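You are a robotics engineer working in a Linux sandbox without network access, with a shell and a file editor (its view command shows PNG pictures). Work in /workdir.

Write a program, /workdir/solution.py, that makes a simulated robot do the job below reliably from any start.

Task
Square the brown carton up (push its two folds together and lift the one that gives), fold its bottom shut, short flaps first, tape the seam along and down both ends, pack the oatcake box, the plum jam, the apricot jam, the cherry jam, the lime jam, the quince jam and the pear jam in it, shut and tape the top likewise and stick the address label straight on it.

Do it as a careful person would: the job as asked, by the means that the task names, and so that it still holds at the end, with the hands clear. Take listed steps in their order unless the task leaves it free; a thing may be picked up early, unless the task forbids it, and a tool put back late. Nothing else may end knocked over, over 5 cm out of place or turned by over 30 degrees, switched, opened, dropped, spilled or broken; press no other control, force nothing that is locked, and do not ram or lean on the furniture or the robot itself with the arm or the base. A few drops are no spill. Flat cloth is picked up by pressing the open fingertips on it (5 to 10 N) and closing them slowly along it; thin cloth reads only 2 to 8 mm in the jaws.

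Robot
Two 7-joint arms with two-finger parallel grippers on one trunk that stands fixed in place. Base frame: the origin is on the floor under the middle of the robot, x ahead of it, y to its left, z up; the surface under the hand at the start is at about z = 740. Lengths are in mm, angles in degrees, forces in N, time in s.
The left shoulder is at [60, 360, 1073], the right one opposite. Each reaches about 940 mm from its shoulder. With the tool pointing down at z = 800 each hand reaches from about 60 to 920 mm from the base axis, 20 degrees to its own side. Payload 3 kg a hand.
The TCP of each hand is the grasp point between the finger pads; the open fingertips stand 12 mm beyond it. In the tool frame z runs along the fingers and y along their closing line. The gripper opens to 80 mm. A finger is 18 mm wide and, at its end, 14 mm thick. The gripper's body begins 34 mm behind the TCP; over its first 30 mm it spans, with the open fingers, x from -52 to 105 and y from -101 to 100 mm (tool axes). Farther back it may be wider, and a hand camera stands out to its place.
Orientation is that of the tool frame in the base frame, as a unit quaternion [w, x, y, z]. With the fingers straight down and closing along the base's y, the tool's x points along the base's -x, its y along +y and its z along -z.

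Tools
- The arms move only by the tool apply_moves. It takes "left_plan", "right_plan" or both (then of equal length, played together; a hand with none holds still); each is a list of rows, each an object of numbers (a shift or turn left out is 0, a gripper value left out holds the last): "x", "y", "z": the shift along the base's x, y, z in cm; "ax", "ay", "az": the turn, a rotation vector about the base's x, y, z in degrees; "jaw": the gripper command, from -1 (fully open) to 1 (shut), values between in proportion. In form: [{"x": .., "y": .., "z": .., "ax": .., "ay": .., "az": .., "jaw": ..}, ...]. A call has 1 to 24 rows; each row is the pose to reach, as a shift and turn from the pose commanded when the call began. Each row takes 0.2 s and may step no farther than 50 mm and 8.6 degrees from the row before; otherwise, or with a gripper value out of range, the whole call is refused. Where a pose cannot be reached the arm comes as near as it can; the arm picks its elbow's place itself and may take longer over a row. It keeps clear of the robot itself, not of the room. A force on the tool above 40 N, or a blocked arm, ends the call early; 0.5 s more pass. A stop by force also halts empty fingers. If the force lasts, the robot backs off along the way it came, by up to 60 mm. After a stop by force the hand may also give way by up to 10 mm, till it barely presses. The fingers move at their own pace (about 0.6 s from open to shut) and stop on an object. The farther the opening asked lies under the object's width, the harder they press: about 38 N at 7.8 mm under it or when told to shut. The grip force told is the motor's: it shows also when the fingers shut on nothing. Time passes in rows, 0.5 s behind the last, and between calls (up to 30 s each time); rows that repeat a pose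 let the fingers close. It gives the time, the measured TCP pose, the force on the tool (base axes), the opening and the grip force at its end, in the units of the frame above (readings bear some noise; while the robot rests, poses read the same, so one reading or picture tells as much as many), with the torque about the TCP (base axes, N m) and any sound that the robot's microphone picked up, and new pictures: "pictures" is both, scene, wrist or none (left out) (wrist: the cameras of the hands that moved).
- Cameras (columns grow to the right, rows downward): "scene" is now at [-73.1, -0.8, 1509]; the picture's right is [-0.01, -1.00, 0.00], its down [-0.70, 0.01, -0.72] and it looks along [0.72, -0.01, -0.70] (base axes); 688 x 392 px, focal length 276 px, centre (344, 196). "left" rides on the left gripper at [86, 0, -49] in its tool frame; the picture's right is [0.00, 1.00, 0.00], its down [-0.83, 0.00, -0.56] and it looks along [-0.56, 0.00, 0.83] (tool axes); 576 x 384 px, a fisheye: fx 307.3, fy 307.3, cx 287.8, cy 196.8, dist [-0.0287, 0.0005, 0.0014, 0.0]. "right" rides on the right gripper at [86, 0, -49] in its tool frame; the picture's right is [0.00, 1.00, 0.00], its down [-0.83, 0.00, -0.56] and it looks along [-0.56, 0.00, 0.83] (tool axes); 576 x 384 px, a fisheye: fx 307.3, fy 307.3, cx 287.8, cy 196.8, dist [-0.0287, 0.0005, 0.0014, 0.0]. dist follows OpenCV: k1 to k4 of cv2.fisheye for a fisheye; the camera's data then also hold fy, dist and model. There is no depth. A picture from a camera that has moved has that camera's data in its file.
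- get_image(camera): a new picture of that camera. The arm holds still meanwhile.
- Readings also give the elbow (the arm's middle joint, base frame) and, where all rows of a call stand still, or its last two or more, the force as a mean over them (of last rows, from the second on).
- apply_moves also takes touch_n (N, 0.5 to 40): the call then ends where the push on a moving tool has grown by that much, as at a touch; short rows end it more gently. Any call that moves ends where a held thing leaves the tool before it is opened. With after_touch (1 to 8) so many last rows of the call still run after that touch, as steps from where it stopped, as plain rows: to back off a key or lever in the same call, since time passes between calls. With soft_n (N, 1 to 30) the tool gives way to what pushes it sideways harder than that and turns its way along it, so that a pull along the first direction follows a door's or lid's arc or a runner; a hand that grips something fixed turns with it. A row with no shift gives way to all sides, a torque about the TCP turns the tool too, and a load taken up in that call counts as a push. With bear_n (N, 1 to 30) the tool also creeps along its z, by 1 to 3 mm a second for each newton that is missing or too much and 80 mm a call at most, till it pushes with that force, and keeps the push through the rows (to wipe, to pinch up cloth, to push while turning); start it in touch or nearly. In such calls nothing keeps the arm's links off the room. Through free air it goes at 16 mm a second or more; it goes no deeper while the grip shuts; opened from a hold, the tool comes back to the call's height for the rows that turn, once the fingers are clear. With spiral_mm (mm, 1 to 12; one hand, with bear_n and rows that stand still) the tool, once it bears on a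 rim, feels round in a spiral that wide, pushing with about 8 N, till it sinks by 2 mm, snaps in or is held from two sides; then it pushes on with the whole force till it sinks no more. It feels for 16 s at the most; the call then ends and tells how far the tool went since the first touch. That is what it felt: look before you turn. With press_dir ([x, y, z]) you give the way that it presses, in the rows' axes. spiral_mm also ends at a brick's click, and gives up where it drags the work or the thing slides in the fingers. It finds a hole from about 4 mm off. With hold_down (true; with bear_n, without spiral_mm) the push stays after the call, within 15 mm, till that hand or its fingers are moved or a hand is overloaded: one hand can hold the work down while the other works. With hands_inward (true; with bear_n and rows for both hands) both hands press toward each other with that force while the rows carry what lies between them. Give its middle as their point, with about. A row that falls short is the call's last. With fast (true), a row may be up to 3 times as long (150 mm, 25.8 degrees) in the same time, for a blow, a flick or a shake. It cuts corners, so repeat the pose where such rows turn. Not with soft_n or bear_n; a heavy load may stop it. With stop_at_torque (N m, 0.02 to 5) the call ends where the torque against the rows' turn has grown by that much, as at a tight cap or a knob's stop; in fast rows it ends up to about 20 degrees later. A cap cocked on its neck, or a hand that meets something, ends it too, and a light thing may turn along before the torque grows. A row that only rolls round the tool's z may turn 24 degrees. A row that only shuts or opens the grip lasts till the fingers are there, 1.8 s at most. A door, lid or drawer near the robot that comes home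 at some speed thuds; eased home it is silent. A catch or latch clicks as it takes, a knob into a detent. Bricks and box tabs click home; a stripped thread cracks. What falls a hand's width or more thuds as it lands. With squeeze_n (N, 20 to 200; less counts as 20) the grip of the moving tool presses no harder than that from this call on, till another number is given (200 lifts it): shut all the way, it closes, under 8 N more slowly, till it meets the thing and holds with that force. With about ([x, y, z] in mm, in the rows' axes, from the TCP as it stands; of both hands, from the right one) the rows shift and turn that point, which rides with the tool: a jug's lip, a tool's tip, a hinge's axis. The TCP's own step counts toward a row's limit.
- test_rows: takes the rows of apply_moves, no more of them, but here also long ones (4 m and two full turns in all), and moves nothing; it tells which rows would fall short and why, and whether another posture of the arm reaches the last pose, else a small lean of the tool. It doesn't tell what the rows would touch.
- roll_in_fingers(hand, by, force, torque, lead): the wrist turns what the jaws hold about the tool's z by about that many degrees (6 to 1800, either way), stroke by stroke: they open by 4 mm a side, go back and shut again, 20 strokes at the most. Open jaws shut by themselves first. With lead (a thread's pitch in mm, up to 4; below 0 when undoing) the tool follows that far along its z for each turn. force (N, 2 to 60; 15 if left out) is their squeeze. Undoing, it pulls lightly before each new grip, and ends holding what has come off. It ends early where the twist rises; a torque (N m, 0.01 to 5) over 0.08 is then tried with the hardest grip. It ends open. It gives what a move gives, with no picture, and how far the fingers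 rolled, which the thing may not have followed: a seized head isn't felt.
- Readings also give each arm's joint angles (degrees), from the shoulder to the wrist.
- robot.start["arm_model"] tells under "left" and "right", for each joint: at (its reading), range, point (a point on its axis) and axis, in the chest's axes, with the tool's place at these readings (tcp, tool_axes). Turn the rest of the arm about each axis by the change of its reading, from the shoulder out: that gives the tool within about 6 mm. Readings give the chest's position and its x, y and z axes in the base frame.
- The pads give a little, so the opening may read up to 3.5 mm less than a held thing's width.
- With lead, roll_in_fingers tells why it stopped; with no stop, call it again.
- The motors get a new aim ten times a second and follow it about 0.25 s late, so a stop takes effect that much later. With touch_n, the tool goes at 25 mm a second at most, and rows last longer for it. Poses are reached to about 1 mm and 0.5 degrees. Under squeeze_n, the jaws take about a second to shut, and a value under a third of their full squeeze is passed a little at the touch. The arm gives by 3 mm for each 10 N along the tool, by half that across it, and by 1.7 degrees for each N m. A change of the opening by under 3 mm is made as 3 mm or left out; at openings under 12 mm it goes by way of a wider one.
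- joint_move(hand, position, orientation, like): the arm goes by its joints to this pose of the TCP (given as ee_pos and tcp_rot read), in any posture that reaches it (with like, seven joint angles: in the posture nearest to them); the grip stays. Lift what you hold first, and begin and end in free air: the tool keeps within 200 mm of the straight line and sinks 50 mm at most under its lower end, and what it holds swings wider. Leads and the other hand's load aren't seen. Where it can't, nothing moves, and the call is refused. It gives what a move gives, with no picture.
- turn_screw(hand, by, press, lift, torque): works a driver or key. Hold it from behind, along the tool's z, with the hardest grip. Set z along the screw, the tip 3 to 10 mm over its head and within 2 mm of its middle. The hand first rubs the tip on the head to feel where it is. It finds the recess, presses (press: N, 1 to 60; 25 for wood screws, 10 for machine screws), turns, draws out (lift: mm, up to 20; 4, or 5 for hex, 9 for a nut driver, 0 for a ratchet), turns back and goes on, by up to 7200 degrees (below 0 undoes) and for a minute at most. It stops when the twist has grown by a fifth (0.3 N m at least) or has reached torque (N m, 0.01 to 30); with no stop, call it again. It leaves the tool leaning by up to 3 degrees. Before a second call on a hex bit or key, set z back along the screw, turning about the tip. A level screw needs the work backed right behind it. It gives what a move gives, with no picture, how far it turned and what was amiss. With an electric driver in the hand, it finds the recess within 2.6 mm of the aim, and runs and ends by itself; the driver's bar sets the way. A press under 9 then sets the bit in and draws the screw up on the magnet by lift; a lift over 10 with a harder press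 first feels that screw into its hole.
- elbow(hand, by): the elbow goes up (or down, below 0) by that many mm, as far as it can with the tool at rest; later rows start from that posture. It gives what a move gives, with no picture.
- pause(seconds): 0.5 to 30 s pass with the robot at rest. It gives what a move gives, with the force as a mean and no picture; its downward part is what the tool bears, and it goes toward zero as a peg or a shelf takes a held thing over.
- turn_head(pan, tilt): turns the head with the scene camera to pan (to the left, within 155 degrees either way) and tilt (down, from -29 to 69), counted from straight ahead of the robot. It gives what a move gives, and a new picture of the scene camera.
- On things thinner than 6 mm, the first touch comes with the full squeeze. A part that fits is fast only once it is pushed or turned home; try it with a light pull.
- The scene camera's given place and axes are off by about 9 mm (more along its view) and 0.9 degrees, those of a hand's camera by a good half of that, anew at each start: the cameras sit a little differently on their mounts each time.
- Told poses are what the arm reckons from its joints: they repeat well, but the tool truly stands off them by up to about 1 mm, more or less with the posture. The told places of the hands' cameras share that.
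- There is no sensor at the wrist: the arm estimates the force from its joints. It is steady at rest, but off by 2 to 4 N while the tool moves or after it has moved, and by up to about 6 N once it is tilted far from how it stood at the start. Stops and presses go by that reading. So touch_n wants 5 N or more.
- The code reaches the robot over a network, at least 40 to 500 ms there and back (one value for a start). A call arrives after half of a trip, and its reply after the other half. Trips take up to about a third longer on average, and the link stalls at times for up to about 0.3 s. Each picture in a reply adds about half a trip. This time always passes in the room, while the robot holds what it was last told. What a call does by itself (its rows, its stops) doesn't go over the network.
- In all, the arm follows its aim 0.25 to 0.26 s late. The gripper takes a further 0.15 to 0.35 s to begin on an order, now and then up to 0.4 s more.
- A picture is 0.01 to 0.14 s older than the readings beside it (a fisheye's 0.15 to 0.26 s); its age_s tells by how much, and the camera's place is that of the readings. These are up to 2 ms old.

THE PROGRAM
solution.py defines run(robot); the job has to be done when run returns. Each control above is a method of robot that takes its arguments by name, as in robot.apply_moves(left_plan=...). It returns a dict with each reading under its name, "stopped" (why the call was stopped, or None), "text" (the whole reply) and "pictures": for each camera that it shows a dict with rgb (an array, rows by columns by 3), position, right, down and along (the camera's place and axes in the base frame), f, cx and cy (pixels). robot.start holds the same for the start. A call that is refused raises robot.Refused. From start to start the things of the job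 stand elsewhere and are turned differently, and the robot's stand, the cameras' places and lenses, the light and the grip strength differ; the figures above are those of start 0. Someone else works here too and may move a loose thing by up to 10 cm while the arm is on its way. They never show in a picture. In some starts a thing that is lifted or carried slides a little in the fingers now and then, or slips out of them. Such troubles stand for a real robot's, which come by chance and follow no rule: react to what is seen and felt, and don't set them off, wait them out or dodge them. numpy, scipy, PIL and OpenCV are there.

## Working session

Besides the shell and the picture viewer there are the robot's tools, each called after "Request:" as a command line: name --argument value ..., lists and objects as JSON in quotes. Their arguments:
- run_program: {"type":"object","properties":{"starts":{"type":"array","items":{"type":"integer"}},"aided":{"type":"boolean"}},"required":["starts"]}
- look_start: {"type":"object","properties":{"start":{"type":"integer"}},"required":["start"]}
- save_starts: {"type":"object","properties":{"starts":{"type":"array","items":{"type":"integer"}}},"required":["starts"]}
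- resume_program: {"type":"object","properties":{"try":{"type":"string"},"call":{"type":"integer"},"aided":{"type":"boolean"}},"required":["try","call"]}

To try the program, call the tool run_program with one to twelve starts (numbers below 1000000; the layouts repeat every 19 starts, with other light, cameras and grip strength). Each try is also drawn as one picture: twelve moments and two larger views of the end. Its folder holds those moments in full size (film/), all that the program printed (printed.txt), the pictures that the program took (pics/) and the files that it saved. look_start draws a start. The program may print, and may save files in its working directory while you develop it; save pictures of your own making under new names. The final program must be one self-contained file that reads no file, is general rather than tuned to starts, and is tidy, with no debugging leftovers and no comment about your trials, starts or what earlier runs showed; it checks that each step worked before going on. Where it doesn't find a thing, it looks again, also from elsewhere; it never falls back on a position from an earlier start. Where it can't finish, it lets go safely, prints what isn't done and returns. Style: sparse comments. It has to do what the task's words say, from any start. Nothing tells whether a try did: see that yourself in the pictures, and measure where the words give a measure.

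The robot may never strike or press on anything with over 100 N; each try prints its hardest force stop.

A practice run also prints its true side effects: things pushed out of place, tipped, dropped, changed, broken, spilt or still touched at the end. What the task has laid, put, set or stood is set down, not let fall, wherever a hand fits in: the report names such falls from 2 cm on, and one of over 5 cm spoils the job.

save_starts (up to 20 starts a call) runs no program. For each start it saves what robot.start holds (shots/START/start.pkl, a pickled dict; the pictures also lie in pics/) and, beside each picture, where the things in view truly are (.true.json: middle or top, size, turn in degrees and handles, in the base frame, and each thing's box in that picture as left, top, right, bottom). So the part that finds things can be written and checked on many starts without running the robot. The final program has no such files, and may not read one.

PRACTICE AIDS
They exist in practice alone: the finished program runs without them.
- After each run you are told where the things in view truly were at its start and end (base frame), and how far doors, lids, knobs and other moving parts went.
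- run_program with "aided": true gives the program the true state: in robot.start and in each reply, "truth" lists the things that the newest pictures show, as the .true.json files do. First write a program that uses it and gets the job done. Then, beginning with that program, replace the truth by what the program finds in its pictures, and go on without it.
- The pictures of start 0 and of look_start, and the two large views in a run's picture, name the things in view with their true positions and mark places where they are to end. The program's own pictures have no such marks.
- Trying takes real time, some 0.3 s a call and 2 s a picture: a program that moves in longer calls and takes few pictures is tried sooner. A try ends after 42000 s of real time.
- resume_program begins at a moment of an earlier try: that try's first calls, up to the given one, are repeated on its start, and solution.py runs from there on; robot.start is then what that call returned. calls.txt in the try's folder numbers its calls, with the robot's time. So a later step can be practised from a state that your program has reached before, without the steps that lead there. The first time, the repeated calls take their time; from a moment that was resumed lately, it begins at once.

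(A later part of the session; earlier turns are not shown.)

```bash
cd /workdir/src; cat p3_pilot.py; cat p5_carton.py
```

```text
# ---------------------------------------------------------------- routes

BODY = np.array([(i * x, y, z) for x, half, z in ((20, 103, -35), (30, 96, -78), (24, 103, -112))
                 for i in (-1, 1) for y in np.linspace(-half, half, 7)]
                + [(x, y, z) for x, z in ((-52, -40), (45, -55), (73, -51), (101, -56), (108, -85), (-45, -160), (45, -160))
                   for y in (-24, 0, 24)] + [(-35, -72, -128), (-72, -35, -128), (-52, -52, -150)])
AMPLE = 20
EASY_POSTURE = vec(0, 0, 0, 125, 0, 60, 0)
Way = namedtuple('Way', 'margin plain top entry arc postures')


def hand_points(opening):
    fingers = [(x, side * (opening / 2 + t), z) for side in (-1, 1) for x in (-9, 9)
               for t, z in ((0, 12), (14, 12), (0, -12), (20, -12), (26, -30))]
    return np.r_[BODY, fingers]


def raised(waypoint, z):
    return (vec(*waypoint[0][:2], max(z, waypoint[0][2])), *waypoint[1:])


def densify(path):
    return [path[0]] + [row[0] for row in subdivide([path], 50, 10)]


class Pilot(Bot):
    """Finds ways through free air, and postures that keep the arms off the room."""

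    def __init__(self, robot):
        super().__init__(robot)
        chest = vec(*robot.start['chest position'])
        self.arms = {h: Arm(robot.start['arm_model'][h], chest) for h in SIDES}
        self.table, self.half_width = BASE, 600
        self.things = []
        self.home = {h: vec(560, side * 300, 1080) for h, side in SIDES.items()}
        self.load = {h: np.zeros((0, 3)) for h in SIDES}

    def gap(self, P, skip=None):
        """How far points are from the side walls and from all things but one."""
        return np.min([self.half_width + 15 - abs(self.table.local(P)[..., 1])]
                      + [thing.gap(P) for thing in self.things if thing is not skip], 0)

    def room(self, hand, p, R, opening=80, skip=None):
        """How far a hand and its load stay from walls and things at these poses."""
        P = p[..., None, :] + np.r_[hand_points(opening), self.load[hand]] @ R.swapaxes(-1, -2)
        return self.gap(P, skip).min(-1)

    def room_along(self, hand, path, **options):
        return self.room(hand, np.array([w[0] for w in path]), np.array([w[1] for w in path]), **options).min()

    def margin(self, hand, q):
        P, radii = self.arms[hand].links(q)
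        gap = np.minimum(self.gap(P), P[..., 2] - TABLE) - radii
        trunk = np.hypot(P[..., 0], P[..., 1]).min(1) - 190
        return np.minimum(np.minimum(gap.min(1), trunk), 3 * self.arms[hand].slack(q))

    def trace(self, hand, q, path):
        """Follows a path from many postures at once. Gives the last postures and the least margins."""
        least = np.inf
        for w in path:
            q, miss = self.arms[hand].follow(q, *w[:2])
            least = np.minimum(least, self.margin(hand, q) - 20 * np.maximum(miss - 1, 0))
        return q, least

    def postures(self, hand, p, R):
        arm = self.arms[hand]
        share = np.random.default_rng(0).uniform(.15, .85, (160, 7))
        q, miss = arm.follow(arm.low + (arm.high - arm.low) * share, p, R, rounds=25)
        return q[(miss < .5) & (self.margin(hand, q) > 0)]

    def apart(self, hand, p, R):
        """How far a hand and its load stay from the other arm at these poses."""
        other = LEFT if hand == RIGHT else RIGHT
        balls, radii = self.arms[other].links(self.joints(other)[None])
        tcp, axes = self.pose(other)
        balls, radii = np.r_[balls[0], tcp + BODY[::3] @ axes.T], np.r_[radii, [25] * len(BODY[::3])]
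        P = p[..., None, :] + np.r_[BODY[::2], self.load[hand]] @ R.swapaxes(-1, -2)
        return (np.linalg.norm(P[..., None, :] - balls, axis=-1) - radii).min((-1, -2))

    def flight(self, hand, start, goal, spare):
        """Poses from over start to over goal, as low as they pass all things with room to spare."""
        def lowest(start, goal):
            for z in min(start[0][2], goal[0][2]) + np.arange(0, 500, 20):
                poses = [raised(start, z)] + swing(hand, raised(start, z), raised(goal, z))
                P = np.array([p + np.r_[hand_points(80), self.load[hand]] @ R.T for p, R, *_ in poses])
                if min([P[..., 2].min() - JAR_TOP] + [thing.gap(P).min() for thing in self.things]) > spare:
                    break
            return poses[:-1] + [raised(goal, z)]

        return lowest(lowest(start, start)[0], lowest(goal, goal)[0])

    def plan(self, hand, path, like=None):
        """A way to a path's start, at some height over things."""
        ways = []
        for spare in 18, 70:
            ways.append(self.way_along(hand, self.flight(hand, self.aim[hand], path[0], spare), path, like))
            if ways[-1].margin > 12:
                break
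        return max(ways, key=lambda way: way.margin)

    def way_along(self, hand, flight, path, like):
        """Goes straight if the arm can do the whole path after that,
        else along an arc or by the joints into a better posture. Plain is the margin without the joints' move."""
        top, entry = flight[0], flight[-1]
        onward = densify([entry] + path)
        q, _ = self.trace(hand, self.joints(hand)[None], densify([self.aim[hand], top]))

        def judge(flight):
            there, margin = self.trace(hand, q, flight)
            after = self.trace(hand, there, onward)[1][0]
            return (min(margin[0], self.room_along(hand, flight) + 2), there,
                    after if like is None or norm(there - like) < 120 else min(after, 0))

        during, _, after = judge(flight)
        straight = Way(min(during, after), min(during, after), top, entry, [], [])
        Q = self.postures(hand, *entry[:2]) if straight.margin < AMPLE else []
        if not len(Q):
            return straight
        between = q + (Q - q) * np.linspace(0, 1, 15)[1:, None, None]
        margins = self.trace(hand, Q, onward)[1]
        for joints, middle in zip(between[:-1], sin(np.linspace(0, 180, 15)[1:])):
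            p, R, _, _ = self.arms[hand].forward(joints)
            stray = middle * abs(Q - q)[:, :3].max(1) / 4
            margins = np.min([margins, self.margin(hand, joints) - stray, self.room(hand, p, R) - 5,
                              self.apart(hand, p, R), p[:, 2] - min(top[0][2], entry[0][2]) + 75], 0)
        merit = (np.minimum(margins, 2 * AMPLE) - .25 * np.maximum(abs(Q[:, [0, 2]]) - 70, 0).sum(1)
                 - .08 * np.linalg.norm(Q - (q if like is None else like), axis=1))
        if like is not None:
            merit[np.linalg.norm(Q - like, axis=1) > 120] -= 100
        best = np.argsort(-merit)[:5]
        if margins[best[0]] < straight.margin + 3:
            return straight
        arc = densify([top] + list(zip(*self.arms[hand].forward(between[:, best[0]])[:2])))
        during, there, after = judge(arc)
        if during < 5 or norm(there - Q[best[0]]) > 120:
            return straight._replace(margin=margins[best[0]], postures=Q[best])
        return Way(margins[best[0]], after, top, entry, arc, Q[best] if after < min(AMPLE, margins[best[0]] - 5) else [])

    def travel(self, paths, frame=BASE, like=None, detour=False):
        """Brings each hand to the start of its path, in a posture that can do the rest."""
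        paths = {h: [frame.pose(*w) for w in path] for h, path in paths.items()}
        for _ in range(3):
            ways = {h: self.set_out(h, path, like, detour) for h, path in paths.items()}
            self.glide({h: way.top for h, way in ways.items() if not way.arc and not len(way.postures)})
            self.play({h: [(*w, *way.entry[2:]) for w in swing(h, self.aim[h], way.entry)] + paths[h][:1]
                       for h, way in ways.items()}, step=47, degrees=8)
            paths = {h: path for h, path in paths.items() if self.margin_along(h, path) < min(8, ways[h].margin - 8)}
            if not paths:
                return
        require(all(self.margin_along(h, path) > -8 for h, path in paths.items()), 'the arm takes no safe posture')

    def set_out(self, hand, path, like, detour):
        """Chooses a way, and changes the arm's posture if that asks for it."""
        way = self.plan(hand, path, like)
        if way.margin < 0 or not self.change_posture(hand, way):
            if not detour:
                self.draw_back(hand)
                way = self.plan(hand, path, like)
            require(way.margin > min(0, self.margin_along(hand, [])) - 5
                    and (self.change_posture(hand, way) or self.change_posture_here(hand, way)), 'no safe way for the arm')
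        return way

    def margin_along(self, hand, path):
        return self.trace(hand, self.joints(hand)[None], densify([self.aim[hand]] + path))[1][0]

    def draw_back(self, hand):
        """Takes a hand up into free air, and unwinds its arm."""
        self.travel({hand: [(self.home[hand], DOWN)]}, detour=True)
        if norm(self.joints(hand) - EASY_POSTURE) > 90:
            with suppress(self.robot.Refused):
                self.reposture(hand, *self.aim[hand], EASY_POSTURE)

    def glide(self, goals):
        if any(norm(w[0] - self.aim[h][0]) > 3 for h, w in goals.items()):
            self.play({h: [w] for h, w in goals.items()})

    def change_posture(self, hand, way):
        """A long move by the joints may sink, so after an arc the hand first rises."""
        if way.arc:
            self.play({hand: way.arc})
        if not len(way.postures):
            return True
        far = way.arc and norm(self.joints(hand) - way.postures[0]) > 50
        goal = raised(way.entry, min(way.entry[0][2] + 80, 1100)) if far else way.entry
        self.play({hand: [goal if way.arc else way.top]})
        for like in way.postures:
            try:
                with suppress(self.robot.Refused):
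                    self.reposture(hand, *goal[:2], like)
                    return True
            except Stopped:
                return False
        return way.plain > 3

    def change_posture_here(self, hand, way):
        """Takes a posture from which a straight flight ends in one that the way asks for."""
        for like, margin in zip(*self.trace(hand, way.postures, swing(hand, way.entry, self.aim[hand]))):
            if margin > 0:
                with suppress(self.robot.Refused):
                    self.reposture(hand, *self.aim[hand], like)
                    return True
        return False

    def mind_elbow(self, hand, path, frame):
        """Raises the elbow if it would swing into the room along a path."""
        if self.margin_along(hand, [frame.pose(*w) for w in path]) < AMPLE:
            self.state = self.robot.elbow(hand=hand, by=80)


# ---------------------------------------------------------------- seeing the carton

def lying(angles):
    """The panels of the carton on its side, its end walls at an angle to the table."""
    dy, dz = 170 * cos(angles[0]), 170 * sin(angles[0])
    ring = [(120 + dy / 2, 0), (dy / 2 - 120, 0), (-120 - dy / 2, dz + 6), (120 - dy / 2, dz + 6)]
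    ring = [(y + 3 * np.sign(y), z + TABLE) for y, z in ring]
    return np.array([[(-134, *a), (134, *a), (134, *b), (-134, *b)] for a, b in zip(ring, np.roll(ring, 1, 0))])


def upright(rim):
    """The panels of the standing carton, by the angles of its left, right, far and near flap."""
    def panels(angles):
        found = [[(-LONG, -SHORT, TABLE + 8), (LONG, -SHORT, TABLE + 8), (LONG, SHORT, TABLE + 8), (-LONG, SHORT, TABLE + 8)]]
        for out, half, width, z, angle in zip(np.array([(0, 1, 0), (0, -1, 0), (1, 0, 0), (-1, 0, 0)]),
                                              (SHORT, SHORT, LONG, LONG), (LONG, LONG, SHORT, SHORT),
                                              (rim, rim, rim + LONG_RIM, rim + LONG_RIM), angles):
            across, hinge = np.cross(UP, out), out * half + UP * z
            foot, wall = out * (half + 2) + UP * TABLE, across * (width + 2)
            tip, flap = hinge + FLAP * (UP * cos(angle) - out * sin(angle)), across * (width - 3)
            found += [[foot - wall, foot + wall, hinge + 2 * out + wall, hinge + 2 * out - wall],
                      [hinge - flap, hinge + flap, tip + flap, tip - flap]]
        return np.array(found)
    return panels


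TOP_UP, BOTTOM_UP = upright(RIM), upright(HIGH_RIM)


def bounds(panels):
    return [(0, 0, *abs(part[..., :2]).max((0, 1)), 0, part[..., 2].max()) for part in np.array_split(panels, 2)]


class Likeness:
    """Scores how well panels cover what is brown in a picture, and how well their borders lie on its edges."""

    def __init__(self, view, around, cell, spare, blur, edges):
        pixels = view.project(around)
        low = np.maximum(pixels.min(0) - spare, 0)
        high = np.maximum(low + 30, np.minimum(pixels.max(0) + spare, view.clear.shape[::-1]))
        grid = np.dstack(np.meshgrid(np.arange(low[0], high[0], cell), np.arange(low[1], high[1], cell)))
        self.shape, self.eye = grid.shape[:2], view.position
        self.rays = np.float32(view.rays(grid).reshape(-1, 3).T)
        clear = sample(view.clear, grid)
        brown, light = (sample(cv2.GaussianBlur(f, (0, 0), blur), grid) for f in (view.field('brown'), view.colours[..., 2]))
        self.cover = (2 * brown - 1) * clear * ramp(light, -2.2, -1.4)
        changes = [abs(np.diff(light, axis=axis)) / .25 + abs(np.diff(brown, axis=axis)) / .5 for axis in (0, 1)]
        self.borders = [(np.tanh(c) - .3) * np.delete(clear, 0, axis) for axis, c in enumerate(changes) if edges]

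    def labels(self, panels):
        """The number of the nearest panel in each direction, 0 for none."""
        corner = panels[:, 0]
        inverse = np.linalg.inv(np.stack([panels[:, 1] - corner, panels[:, 3] - corner, corner - self.eye], 2))
        labels, nearest = np.zeros(self.rays.shape[1], np.uint8), np.zeros(self.rays.shape[1], np.float32)
        for k, (a, b, nearness) in enumerate(np.float32(inverse) @ self.rays, 1):
            hit = (np.minimum(a, b) > 0) & (np.maximum(np.maximum(a, b), nearest) < nearness)
            labels[hit], nearest[hit] = k, nearness[hit]
        return labels.reshape(self.shape)

    def score(self, panels):
        labels = self.labels(panels)
        return self.cover[labels > 0].sum() + sum(b[np.diff(labels, axis=axis) > 0].sum() for axis, b in enumerate(self.borders))

    def match(self, panels):
        """From -1 to 1: how brown the panels are, less how brown the band round them is."""
        inside = np.uint8(self.labels(panels) > 0)
        band = cv2.dilate(inside, np.ones((17, 17))) - inside
        return (self.cover[inside > 0].sum() / (inside.sum() + 1) - self.cover[band > 0].sum() / (band.sum() + 1)) / 2


def fit_carton(views, frame, shape, angles, choices=()):
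    """The carton's frame and the angles of its shape, each out of some choices, and how well that matches."""
    def panels(x):
        return frame.moved(*x[:3]).points(shape(x[3:]))

    def best(options):
        return max(options, key=lambda x: sum(scorer.score(panels(x)) for scorer in scorers))

    def climb(x, steps):
        for _ in range(12):
            before = x
            for step in steps:
                x = best([x, x + step, x - step])
            if x is before:
                break
        return x

    x = vec(0, 0, 0, *angles)
    steps = np.diag(vec(1, 1, .4, *[1.5] * len(angles)))[:None if len(choices) else 3]
    for size in 12, 4, 1.5:
        scorers = [Likeness(view, panels(x).reshape(-1, 3), 3, 70, 1, True) for view in views]
        for i in range(3, len(steps)):
            x = best([x] + [np.r_[x[:i], a, x[i + 1:]] for a in choices])
        x = climb(x, size * steps)
    scorers = [Likeness(view, panels(x).reshape(-1, 3), 1.5, 18, 4, False) for view in views]
    for size in 1.2, .4:
        x = climb(x, size * steps[:3])
    return frame.moved(*x[:3]), list(x[3:]), min(scorer.match(panels(x)) for scorer in scorers)


def lies_flat_at(views, frame):
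    """Whether there is card under all four corners."""
    return all(sample(view.field('brown'), view.project(frame.points(np.array([[(x, y, TABLE + 6) for x in (-122, 122)]])))).min() > .5
               for view, y in zip(views, (192, -192)))


def tape_gaps(views, frame, top):
    """How many of some spots along the seam and down both ends are no more orange than the card beside them."""
    gaps = 0
    for view, side in zip(views, (1, -1)):
        spots = [(side * y, top) for y in (10, 35, 60, 85, 110)] + [(side * (SHORT + 2), top - z) for z in (10, 22, 34)]
        P = frame.points(np.array([[(x, y, z) for x in (-10, 0, 10, -50, -42, 42, 50)] for y, z in spots]))
        blueness = sample(view.colours[..., 1], view.project(P))
        gaps += int((np.median(blueness[:, 3:], 1) - np.median(blueness[:, :3], 1) < .1).sum())
    return gaps
```

```bash
cd /workdir/src; cat p4_moves.py; cat dbg.py; cat ../dev/fake.py
```

```text
# ---------------------------------------------------------------- manoeuvres, in the carton's frame
# Its seam runs along y. A manoeuvre gives one hand's legs, each a list of waypoints.

LONG, SHORT, FLAP = 87, 122, 85              # hinges from the middle; a flap's length
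RIM, HIGH_RIM = TABLE + 99, TABLE + 183      # the short flaps' hinges: top up, bottom up
LONG_RIM, LID = 4, 6                         # the long flaps' hinges and their top, over that


def lengthwise(side, lean):
    return Rx(-side * lean) @ DOWN


def crosswise(side, lean):
    return Rx(-side * lean) @ Rz(-side * 90) @ DOWN


def level(side, roll, dip):
    return Ry(-roll) @ tool((0, -side * cos(dip), -sin(dip)), (0, 0, 1))


def by_point(place, R, point, *opening):
    """The waypoint that brings a point of the tool to a place."""
    return (vec(*place) - R @ point, R, *opening)


def offset(waypoint, *shift):
    return (waypoint[0] + shift, *waypoint[1:])


def on_flap(hinge, way, angle, reach, R, opening, finger=0):
    """A fingertip behind a flap that has folded by an angle toward a way."""
    along, behind = way * sin(angle) + UP * cos(angle), UP * sin(angle) - way * cos(angle)
    lead = np.clip(-8 * behind @ R, -1, 1)
    point = vec(9 * lead[0], finger * (opening / 2 + 7) + 7 * lead[1], 12)
    return by_point(hinge + along * reach + 2 * behind, R, point, opening)


def opening_legs(side, first, slide, sunk=10):
    """Pushes the two folds together and lifts the right one, from the angle at which the walls stand.
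    On the way the hands slide the carton by (x, y, yaw)."""
    def left(angle, push):
        lean = np.interp(angle, (16, 30, 50, 80), (-8, 10, 10, 33))
        depth = np.interp(lean, (-8, 10), (6, 0))
        y = 205 - 110 * (1 - cos(angle)) + 3 * sin(angle) - push
        return by_point((0, y, TABLE + 1 + 18 * sin(max(lean, 10)) + depth * .8), crosswise(1, lean), (-9, 0, 12 - depth), 48)

    def right(angle, push):
        lean = np.interp(angle, (40, 88), (0, -40))
        depth = np.interp(angle, (0, 40, 50, 88), (7, 4, 8, 10))
        y = -35 - 110 * (1 - cos(angle)) - 170 * cos(angle) - 4 * sin(angle) + push
        z = TABLE + np.interp(angle, (0, 5, 40, 50), (11, 5, -1, 3)) + 170 * sin(angle)
        return by_point((0, y, z), crosswise(-1, lean), (-9.5, 0, 12 - depth), 48)

    def at(angle, push=None):
        push = np.interp(angle, (8, 16, 40, 50), (14, 9, 5, 2)) if push is None else push
        return offset((left if side > 0 else right)(angle, push), 0, 25 * (1 - cos(first)), 0)

    def slid(waypoints, share=1):
        return [Frame(*vec(*slide) * share).pose(*w) for w in waypoints]

    def beyond(angle, y, z):
        return offset(top[-1], 0, 170 * (cos(102) - cos(angle)) + y, 170 * (sin(angle) - sin(102)) + z)

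    beside = at(first, -14)
    top = [offset(at(88), 0, y * (side < 0), z * (side < 0)) for y, z in ((12, 0), (26, -2))]
    lift = [slid([at(a)], ramp(a, 30, 88))[0] for a in (5, 8, 12, 16, 22, 30, 40, 50, 60, 70, 80, 88) if a > first]
    if side > 0:
        clear = [offset(top[-1], 0, y, z) for y, z in ((45, 4), (90, 60), (90, 150))]
        rest = clear, clear[-1:], clear[-1:], clear[-1:]
    else:
        rest = (top[-1:], [beyond(a, 0, -sunk - 8 * ramp(a, 102, 120)) for a in range(105, 121, 5)],
                [beyond(a, 0, -sunk - 8) for a in range(125, 141, 5)],
                [beyond(a, -14, 4) for a in range(130, 94, -5)] + [beyond(95, -74, 64)])
    return ([offset(beside, 0, 0, 110), offset(beside, 0, 0, 50)], [offset(beside, 0, 0, 20), beside, at(first)],
            lift + slid(top), *map(slid, rest))


def clasp(side, frame, z, roll, dip, half=115):
    """A hand's fingertips on the carton's end wall."""
    edge = 9 * np.sign(dip)
    return frame.pose(*by_point(vec(0, side * half, z) + Ry(-roll) @ vec(0, 0, edge), level(side, roll, dip), (edge, 0, 12), 72))


def tumbling_legs(side, start, goal, low, high, rolls, dips, carry):
    """Clasps the carton by its ends, turns it about its length and sets it down at the goal."""
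    def at(share, z, half=115):
        frame = Frame(*(start.origin + (goal.origin - start.origin) * share)[:2], start.yaw + (goal.yaw - start.yaw) * share)
        return clasp(side, frame, z, np.interp(share, (0, 1), rolls), np.interp(share, np.linspace(0, 1, len(dips)), dips), half)

    return ([at(0, low + 150, 155), at(0, low + 80, 152)], [at(0, low + 20, 150), at(0, low, 140)],
            [at(0, low, 128), at(0, low, 118)],
            [at(share, carry) for share in np.linspace(0, 1, 13)] + [at(1, high + 8)], [at(1, high), at(1, high, 132)],
            [at(1, high + 20, 150), at(1, high + 150, 158)])


def crease_short_legs(side, rim, first):
    """Folds a short flap in and past level, from the angle at which it stands."""
    R, hinge, way = lengthwise(side, 12), vec(10, side * SHORT, rim), vec(0, -side, 0)
    fold = [on_flap(hinge, way, a, np.interp(a, (0, 45, 90, 135), (58, 52, 36, 28)), R, 80, -side) for a in range(0, 106, 7)]
    lead = [offset(fold[0], 0, side * (FLAP * sin(-a) + min(5, -a / 4)), FLAP * (cos(a) - 1)) for a in np.arange(first, 0, 8)]
    start = (lead + fold)[0]
    return ([offset(start, 0, side * 30, 130), offset(start, 0, side * 15, 0)], lead + fold,
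            fold[-2:-9:-2] + [offset(fold[-8], 0, side * 40, 110)])


def tuck_legs(side, rim):
    """One finger keeps a short flap down while the other draws a long flap over it."""
    end, sunk = -side, 8 if rim == RIM else 10

    def at(y, z, roll, opening):
        R = level(side, end * roll, 20)
        point = (-9, -end * np.sign(R[0, 1]) * (opening / 2 + 14), 12)
        return by_point((end * 29, side * y, rim + z), R, point, opening)

    def astride(angle):
        reach, roll = 58 - .22 * angle, angle
        for _ in range(4):
            out = 2 + 11.5 * abs(sin(angle - roll))
            d = vec(LONG - 29 - reach * sin(angle) + out * cos(angle), 8 + reach * cos(angle) + out * sin(angle))
            span = np.sqrt(d @ d - 11.5 ** 2)
            roll = bearing(d) - bearing((span, 11.5))
        return at(95, -sunk, roll, span - 14)

    pinch = [at(95, -max(9, sunk), roll, 80) for roll in (18, 22, 26, 30, 34)]
    for angle in (0, 5, 10, 15, 20, 25, 30, 35, 40, 46, 52, 58, 64, 70, 76):
        pinch += [(*pinch[-1][:2], astride(angle)[2]), astride(angle)]
    ease = [offset(w, 0, 0, 1.5 * i) for i, w in enumerate(pinch[-6:-19:-2], 1)]
    return ([at(165, 170, 15, 80), at(160, 32, 15, 80)],
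            [at(140, 32, 15, 80), at(97, 30, 15, 80), at(96, 0, 15, 80), at(95, -10, 15, 80)], pinch, ease,
            [offset(ease[-1], 0, 0, 17), offset(ease[-1], 0, side * 45, 22)], [offset(ease[-1], 0, side * 70, 120)])


def crease_long_legs(side, rim, flap):
    end = -side * flap
    R, hinge = crosswise(side, 28), vec(end * LONG, side * 6, rim + LONG_RIM)
    fold = [on_flap(hinge, vec(-end, 0, 0), a, 62, R, 50, -end * np.sign(R[0, 1])) for a in range(5, 91, 5)]
    return ([offset(fold[0], 0, side * 90, 80), offset(fold[0], end * 4, side * 20, 45), offset(fold[0], end * 4, 0, 0)],
            fold, [offset(fold[-1], end * 8, 0, 22), offset(fold[-1], end * 28, 0, 50)],
            [offset(fold[-1], end * 30, side * 20, 80), offset(fold[-1], end * 30, side * 150, 130)])


def hold_legs(side, rim):
    """Both fingers of one hand press the long flaps shut. Then it lets the tape gun pass,
    and steadies the carton on the taped end."""
    top = rim + LID

    def at(angle):
        x, z = LONG - 67 * sin(angle) + 2 * cos(angle), 67 * cos(angle) + 2 * sin(angle)
        return by_point((0, side * 70, rim + LONG_RIM + z), crosswise(side, 28), (9, 0, 12), min(80, 2 * x))

    shut, R = [at(a) for a in range(45, 91, 5)], crosswise(side, 2)
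    stay, over = by_point((25, -side * 45, top), R, (9, 0, 12)), (vec(-35, side * 45, top + 290), R)
    aside = (vec(-45, side * 410, top + 300), R)
    return ([offset(shut[0], 0, 0, 60), offset(shut[0], 0, 0, 8)], shut + [offset(shut[-1], 0, 0, -d) for d in (2, 4)],
            [offset(shut[-1], 0, 0, 8)],
            [(*offset(shut[-1], 0, side * 30, 48)[:2], 80), (vec(-15, side * 270, top + 150), crosswise(side, 20)), aside],
            [over, offset(stay, -25, side * 15, 175)], [offset(stay, 0, 0, 20)], [offset(stay, 0, 0, -4)],
            [offset(stay, -10, side * 8, 120), over], [offset(aside, 0, side * 30, 20)])


def spread_short_legs(side):
    R, hinge = crosswise(side, 8), vec(0, side * SHORT, RIM + 2)
    fold = [on_flap(hinge, vec(0, side, 0), a, np.interp(a, (0, 30, 90), (68, 66, 62)), R, 60) for a in np.linspace(0, 115, 18)]
    return ([offset(fold[0], 0, -side * 12, 110), offset(fold[0], 0, -side * 12, 0)], fold,
            fold[15:6:-2] + [offset(fold[7], 0, 0, 90)])


def spread_long_legs(side):
    R, hinge = Ry(-10 * (side > 0)) @ crosswise(side, 28), vec(side * LONG, side * 14, RIM + 6)
    fold = [on_flap(hinge, vec(side, 0, 0), a, 68, R, 30, side * np.sign(R[0, 1])) for a in range(0, 46, 5)]
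    return ([offset(fold[0], -side * 10, side * 120, 110), offset(fold[0], -side * 10, side * 30, 80),
             offset(fold[0], -side * 10, 0, 0)], fold,
            fold[6::-3] + [offset(fold[0], 0, side * 30, 80), offset(fold[0], 0, side * 160, 130)])


LABEL_HOLD = tool((1, 0, -1), (0, 1, 0))


def peeling_legs():
    """In the label's frame: scoops up its free end and, once the fingers have shut, peels it off its stand."""
    legs = [(-95, 90), (-85, 30)], [(-85, 8), (-55, 6), (-46, 12), (-40, 20)], [(-50, 30)], [(-80, 150)]
    return [[(vec(x, 0, LABEL_TOP + z), LABEL_HOLD) for x, z in leg] for leg in legs]


def labelling_legs(side, flap):
    """Sets the hanging label's edge on a long flap, lays it down and draws the opened fingers off."""
    legs = [(3, 150), (3, 110)], [(3, 92), (10, 80), (26, 55), (37, 34), (39, 28)], [(48, 24), (76, 24)], [(102, 90)]
    return [[(vec(44 * flap, y, RIM + LID + z), Rz(-90) @ LABEL_HOLD, opening) for y, z in leg]
            for leg, opening in zip(legs, (0, 0, 12, 12))]


def pinning_legs(side, flap):
    """Holds the label down while the other hand comes off its glue."""
    legs = [(170, 130)], [(34, 14)], [(34, -5)], [(34, 14), (170, 130)]
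    return [[by_point((44 * flap, side * y, RIM + LID + z), crosswise(side, 28), (9, 0, 12), 30) for y, z in leg] for leg in legs]


ROLLER = vec(183, -31, 0)
GUN_UPRIGHT = tool((1, 0, 0), (0, 0, 1)) @ DOWN.T
GUN_HANGS = UP * 1220


def trimming_legs(side):
    """The tape gun sags in the fingers as it is lifted. The other hand pushes its head back till it hangs plumb."""
    legs = [(140, 190), (140, 30)], [(40, 30)], [(64, 30), (64, 220)]
    return [[(GUN_HANGS + (x, side * y, -135), level(side, 0, 12), 0) for x, y in leg] for leg in legs]


def taping_legs(top, hold, first, last, short=0):
    """Rolls tape up the right wall, along the seam and down the left wall, and cuts it.
    The gun leans along each push, since the fingers bear little twist. A far lean is for a weak grip,
    which gives way, so the roller then keeps moving into the wall."""
    def at(y, z, lean):
        G = Rx(lean) @ GUN_UPRIGHT
        return vec(0, y, top + z) + G @ (vec(short, 0, 0) - ROLLER), G @ hold

    give = ramp(first, 36, 50)
    low = 6 * give - 55
    legs = ([(-165, 100, 8), (-165, 70, 18)], [(-165, low, first)], [(-142, low, first), (-130 - 2 * give, low, first)],
            [(3 * give - 130, -30, first), (5 * give - 130, 9 * give - 6, first), (-133, 7, first - 6), (-133, 12, 28),
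             (-127, 15, 24), (-114, 15, 24), (-108, 12, 20), (-106, 12, 10)],
            [(-22, 12, 8)], [(30, 12.3, -20), (116, 12.3, -35), (118, 11.5, -66)],
            [(y, z, last) for y, z in ((124, 11), (129, 11), (136, 9), (141, 3), (142, -8), (137, -11), (131, -17))],
            [(129, -24, last), (129 - 4 * ramp(last, -66, -75), -57, last)],
            [(130, -57, -36), (170, -57, -45)], [(170, 100, -30), (-120, 120, -10)])
    return [[at(*w) for w in leg] for leg in legs]


# ---- development only
import json, sys, time, pickle, traceback, os
np.set_printoptions(precision=1,suppress=True,linewidth=220)
class Spy:
    def __init__(s,r,n=0): s.r=r; s.start=r.start; s.Refused=r.Refused; s.n=n; s.tag=''; s.truth={}; s.T={}; s.log=open('log.jsonl','w')
    def say(s,*a):
        s.log.write(json.dumps(dict(call='say',n=s.n,tag=s.tag,text=' '.join(map(str,a))))+'\n'); s.log.flush()
    def __getattr__(s,name):
        f=getattr(s.r,name)
        def call(**k):
            try: out=f(**k)
            except s.Refused as e: s.say('REFUSED',name,e,*(np.round(k[a]) for a in ('position','like') if a in k)); raise
            s.n+=1
            rec={a:v for a,v in out.items() if a not in('pictures','text')}; rec.update(n=s.n,call=name,tag=s.tag)
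            fr=[x for x in traceback.extract_stack()[:-1] if x.filename.endswith('solution.py')]
            rec['where']='>'.join(f'{x.name}:{x.lineno}' for x in fr if x.name not in('run','<lambda>','send','<module>','<listcomp>','drive'))
            note=' / '.join(l for l in out['text'].split('\n') if l.strip() and not l.startswith(('time_s','left_','right_','chest','head','truth','stops so far','picture')) and 'joints allow' not in l)
            rec['note']=note
            if name=='get_image':
                s.truth[k['camera']]={t['name']:t for t in out.get('truth') or []}; s.T.update(s.truth[k['camera']]); p=out['pictures'][k['camera']]
                rec['camera']=k['camera']; rec['pic']={a:v for a,v in p.items() if a!='rgb'}
                rec['file']=f"p{s.n:03d}_{k['camera']}.png"; cv2.imwrite(rec['file'],np.asarray(p['rgb'])[...,::-1]); rec['note']=''
            else: rec.pop('truth',None)
            s.log.write(json.dumps(rec,default=lambda a:np.asarray(a).tolist())+'\n'); s.log.flush()
            return out
        return call
def oracle(T,shape,angles,old):
    C={k[13:]:v for k,v in T.items() if k.startswith('brown carton')}
    ang=[C[k]['now'] if 'back' not in k else 180-C[k]['now'] for k in ('left wall','right wall','back wall') if k in C]
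    W={k:vec(*C[k]['centre']) for k in ('left wall','right wall') if k in C}
    if len(W)==2: c=(W['left wall']+W['right wall'])/2; f=Frame(*c[:2],bearing(W['left wall']-W['right wall'])-90)
    else:
        k=next(iter(W)); ax=[C[n]['axis'] for n in C if n.endswith('flap') and n.startswith(('left','right'))]
        yaw=wrap(bearing(ax[0]),180) if ax else old.yaw
        f=Frame(*W[k][:2],yaw).moved(0,-122 if k[0]=='l' else 122)
    if shape is lying: return f,ang[:1],ang[:1]
    part=' bottom flap' if shape is BOTTOM_UP else ' top flap'
    names=('left','right')+(('back','front') if shape is BOTTOM_UP else ('front','back'))
    return f,[C[n+part]['now'] if n+part in C else a for n,a in zip(names,angles)],ang[:1]
ORACLE=False
def trueframe(T,thing):
    n={'label':'address label','tape gun':'blue tape gun','flat carton':'brown carton'}.get(thing.name,thing.name)
    if n not in T: return None
    t=T[n]
    if thing.kind is LABEL: return Frame(*t['centre'][:2],t['yaw']+90)
    if thing.kind is GUN: return Frame(*t['handles'][0][:2],t['yaw']).moved(50,0)
    if thing.kind is FLAT: return Frame(*t['centre'][:2],t['yaw']+90).moved(0,-85)
    return Frame(*t['centre'][:2],t['yaw'])
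class DevJob(Job):
    def steps(s):
        a=super().steps(); return a if s.flap<0 else a[:1]+(('making room',lambda:s.make_room(s.squaring_zone(0,s.best_slide(0)))),)+a[1:]
    def refind(s,thing,views,*a,**k):
        old=thing.frame; ok=Job.refind(s,thing,views,*a,**k); t=trueframe(s.robot.T,thing); f=thing.frame
        e=None if t is None else vec(*t.local(f.origin)[:2],0 if thing.kind is JAR else wrap(f.yaw-t.yaw,180))
        s.robot.say('REFIND' if not ok or f.distance(old)>5 or e is not None and abs(e).max()>2.5 else 'refind',thing.name,ok,'LYING'*(thing.kind is FALLEN_BOX),'moved',round(f.distance(old),1),'err',e); return ok
    def find_fallen(s,jar,views):
        ok=Job.find_fallen(s,jar,views); t=s.robot.T.get(jar.name); f=jar.frame
        s.robot.say('FALLEN',jar.name,ok,(round(f.x),round(f.y),round(f.yaw)),'true',t and t['centre'],'scores',[round(x[0],2) for x in FALLEN_JAR.search(views,f,200,200,2)]); return ok
    def fit_carton(s,shape,angles,choices=()):
        r=s.robot; T={}
        for h in SIDES: T.update(r.truth.get(h,{}))
        try: tr=oracle(T,shape,angles,s.carton.frame) if T else None
        except Exception: tr=None
        got=Job.fit_carton(s,shape,angles,choices)
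        d=lambda f:(round(f.x,1),round(f.y,1),round(f.yaw,1))
        r.say('CARTON',{lying:'lying',TOP_UP:'top',BOTTOM_UP:'bottom'}[shape],2,'guess',d(s.carton.frame),[round(a) for a in angles],'got',d(got[0]),[round(a) for a in got[1]],round(float(got[2]),2),*(('true',d(tr[0]),[round(a) for a in tr[1]],tr[2]) if tr else ()))
        return got
class DevSide(DevJob,SidelongJob): pass
def freeze(job):
    K={JAR:'JAR',BOX:'BOX',FALLEN_BOX:'FALLEN_BOX',FALLEN_JAR:'FALLEN_JAR',LABEL:'LABEL',GUN:'GUN',FLAT:'FLAT'}
    class P(pickle.Pickler):
        def persistent_id(s,o):
            if isinstance(o,Kind): return K[o]
            if o is job.robot: return 'robot'
            if isinstance(o,type) and o.__name__ in globals() and globals()[o.__name__] is o and o.__module__!='numpy' and not o.__module__.startswith('scipy'): return o.__name__
    import io; f=io.BytesIO(); st=job.bot.state; job.bot.state=None; job.views=[]; P(f).dump(job); job.bot.state=st; return f.getvalue()
def thaw(data,robot):
    class U(pickle.Unpickler):
        def persistent_load(s,k): return robot if k=='robot' else globals()[k]
    import io; job=U(io.BytesIO(data)).load(); job.bot.state=robot.start; return job
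def drive(robot,first=0,last=99,state=None,n=0):
    r=Spy(robot,n); job=(DevSide if find_bench(robot)[0].local(SHOULDERS[RIGHT])[0] < -620 else DevJob)(r) if state is None else thaw(state,r); t0=time.time()
    for i,(name,step) in enumerate(job.steps()):
        if not first<=i<=last: continue
        r.tag=name; r.say('STEP',i,name,'wall',round(time.time()-t0))
        if i: open(f'state{i}_{r.n}.pkl','wb').write(freeze(job))
        try: step()
        except Exception as e:
            w='>'.join(f'{x.name}:{x.lineno}' for x in traceback.extract_tb(e.__traceback__)[1:])
            print('FAIL',i,name,r.n,w,repr(e)[:300]); r.say('FAIL',w,repr(e)); 
            for h in SIDES: r.get_image(camera=h)
            return job
        if i==0: r.say('THINGS',[(t.name[:5],round(t.frame.x),round(t.frame.y),round(t.frame.yaw)) for t in job.bot.things],'table',round(job.bot.table.x),round(job.bot.table.y),round(job.bot.table.yaw,1),job.bot.half_width)
    open(f'state{i+1 if last==99 else last+1}_{r.n}.pkl','wb').write(freeze(job))
    print('done',r.n,round(time.time()-t0)); return job
_travel=Pilot.travel
def travel(s,paths,frame=BASE,*a,**k):
    _travel(s,paths,frame,*a,**k)
    for h,p in paths.items():
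        m=s.margin_along(h,[frame.pose(*w) for w in p])
        if m<10 and hasattr(s.robot,'say'): s.robot.say('MARGIN',h,round(m),'>'.join(x.name for x in traceback.extract_stack()[-4:-1]))
Pilot.travel=travel
# offline kinematic dry run of the whole job on a saved layout
from lib import *
import sys,traceback
class Refused(Exception): pass
class FakeRobot:
    Refused=Refused
    def __init__(s,n):
        s.start=pickle.load(open(f'/workdir/shots/{n}/start.pkl','rb')); s.st={k:v for k,v in s.start.items() if k!='pictures'}
        ch=vec(*s.start['chest position']); s.arms={h:Arm(s.start['arm_model'][h],ch) for h in SIDES}
        s.q={h:vec(*s.st[h+'_joint angles'])[None] for h in SIDES}; s.aim={}
        for h in SIDES:
            w,x,y,z=s.st[h+'_tcp_rot']; s.aim[h]=vec(*s.st[h+'_ee_pos']),Rotation.from_quat([x,y,z,w]).as_matrix()
        s.t=0; s.n=0; s.job=None; s.minw={h:0 for h in SIDES}; s.warn=[]
    def out(s,text=''):
        for h in SIDES:
            p,R=s.aim[h]; x,y,z,w=Rotation.from_matrix(R).as_quat()
            s.st[h+'_ee_pos']=list(p); s.st[h+'_tcp_rot']=[w,x,y,z]; s.st[h+'_joint angles']=list(s.q[h][0])
        s.st['left_contact_force']=[0,15,9]; s.st['right_contact_force']=[0,-15,0]
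        s.n+=1; return {**s.st,'text':text,'stopped':None,'pictures':{}}
    def where(s): return '>'.join(f'{x.name}:{x.lineno}' for x in traceback.extract_stack() if ('p6_' in x.filename or x.name=='travel' and 'p3_' in x.filename) and x.name not in('<lambda>','<genexpr>','handle','errand','begin'))
    def apply_moves(s,left_plan=None,right_plan=None,**o):
        text=''; plans={h:p for h,p in ((LEFT,left_plan),(RIGHT,right_plan)) if p}; base=dict(s.aim); n=len(next(iter(plans.values()))); assert 1<=n<=24
        for i in range(n):
            for h,plan in plans.items():
                r=plan[i]; p=base[h][0]+10*vec(r['x'],r['y'],r['z']); R=turn(vec(r['ax'],r['ay'],r['az']))@base[h][1]
                assert norm(p-s.aim[h][0])<50.01 and norm(rotvec(R@s.aim[h][1].T))<8.61,'row too long'
                s.q[h],miss=s.arms[h].follow(s.q[h],p,R,4); s.aim[h]=p,R
                if miss[0]>8: s.warn.append(f'miss {miss[0]:.0f} {h} {s.where()}')
                m=s.job.bot.margin(h,s.q[h])[0]
                if m<0: s.warn.append(f'links {m:.0f} {why(s.job.bot,h,s.q[h][0],None)[0]} {h} {s.where()}')
                s.st[h+'_gripper_width']=max(40*(1-r['jaw']),s.minw[h] if r['jaw']>.99 else 0)
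            P={h:s.aim[h][0]+hand_points(s.st[h+'_gripper_width'])@s.aim[h][1].T for h in SIDES}
            d=np.linalg.norm(P[LEFT][:,None]-P[RIGHT],axis=2).min()
            if d<12: s.warn.append(f'hands {d:.0f} {s.where()}')
            g=arms_gap(s.arms,{h:s.q[h][0] for h in SIDES},s.job.bot.load[RIGHT]) if os.environ.get('A') else (99,)
            if g[0]<0 and g[1:]!=(7,7): s.warn.append(f'arms {g[0]:.0f} seg{g[1]}{g[2]} {s.where()}')
            for h in plans:
                for t in s.job.bot.things:
                    if t is not s.job.carton and t is not s.target and t.gap(P[h]).min()<3: s.warn.append(f'near {t.name} {t.gap(P[h]).min():.0f} {h} {s.where()}')
        s.t+=.2*n+.8; return s.out(text)
    def joint_move(s,hand,position,orientation,like):
        if norm(s.aim[hand][0]-position)>330: s.warn.append(f'longJM {norm(s.aim[hand][0]-position):.0f} {hand} {s.where()}')
        w,x,y,z=orientation; s.aim[hand]=vec(*position),Rotation.from_quat([x,y,z,w]).as_matrix()
        s.q[hand],_=s.arms[hand].follow(vec(*like)[None],*s.aim[hand],10); s.t+=5; s.jm=getattr(s,'jm',0)+1; return s.out()
    def elbow(s,hand,by): s.warn.append('elbow '+s.where()); return s.out()
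    def pause(s,seconds): s.t+=seconds; return s.out()
    target=None
def layout(n):
    T={}
    for f in glob.glob(f'/workdir/shots/{n}/pics/*.true.json'):
        for t in json.load(open(f))['things']: T[t['name']]=t
    return T
exec(open('/workdir/dev/fakejob.py').read())
def dry(n,last=99):
    r=FakeRobot(n); job=(FakeSide if n==5 else FakeJob)(r); r.job=job; job.n=n; res=[]
    for i,(name,step) in enumerate(job.steps()):
        if i>last: break
        t=time.time()
        try: step()
        except Exception as e:
            res.append(f"FAIL {name} {'>'.join(f'{x.name}:{x.lineno}' for x in traceback.extract_tb(e.__traceback__)[1:])} {e}"); break
    seen={}
    for w in [w for w in r.warn if not(w.startswith('hands') and int(w.split()[1])>=5)]: k=' '.join(x for x in w.split() if not x.lstrip('-').isdigit()); num=lambda w:next((int(x) for x in w.split() if x.lstrip('-').isdigit()),0)*(-1 if w.startswith('miss') else 1); seen[k]=min(seen.get(k,w),w,key=num)
    return f"{n}: t={r.t:.0f} calls={r.n} jm={getattr(r,'jm',0)} moved={getattr(job,'puts',0)} "+'\n    '.join(res+list(seen.values())[:int(os.environ.get('N',8))])
if __name__=='__main__':
    from multiprocessing import Pool
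    ns=list(map(int,sys.argv[1:])) or range(19)
    with Pool(min(len(ns),os.cpu_count())) as p:
        for o in p.imap(dry,ns): print(o,flush=True)
```

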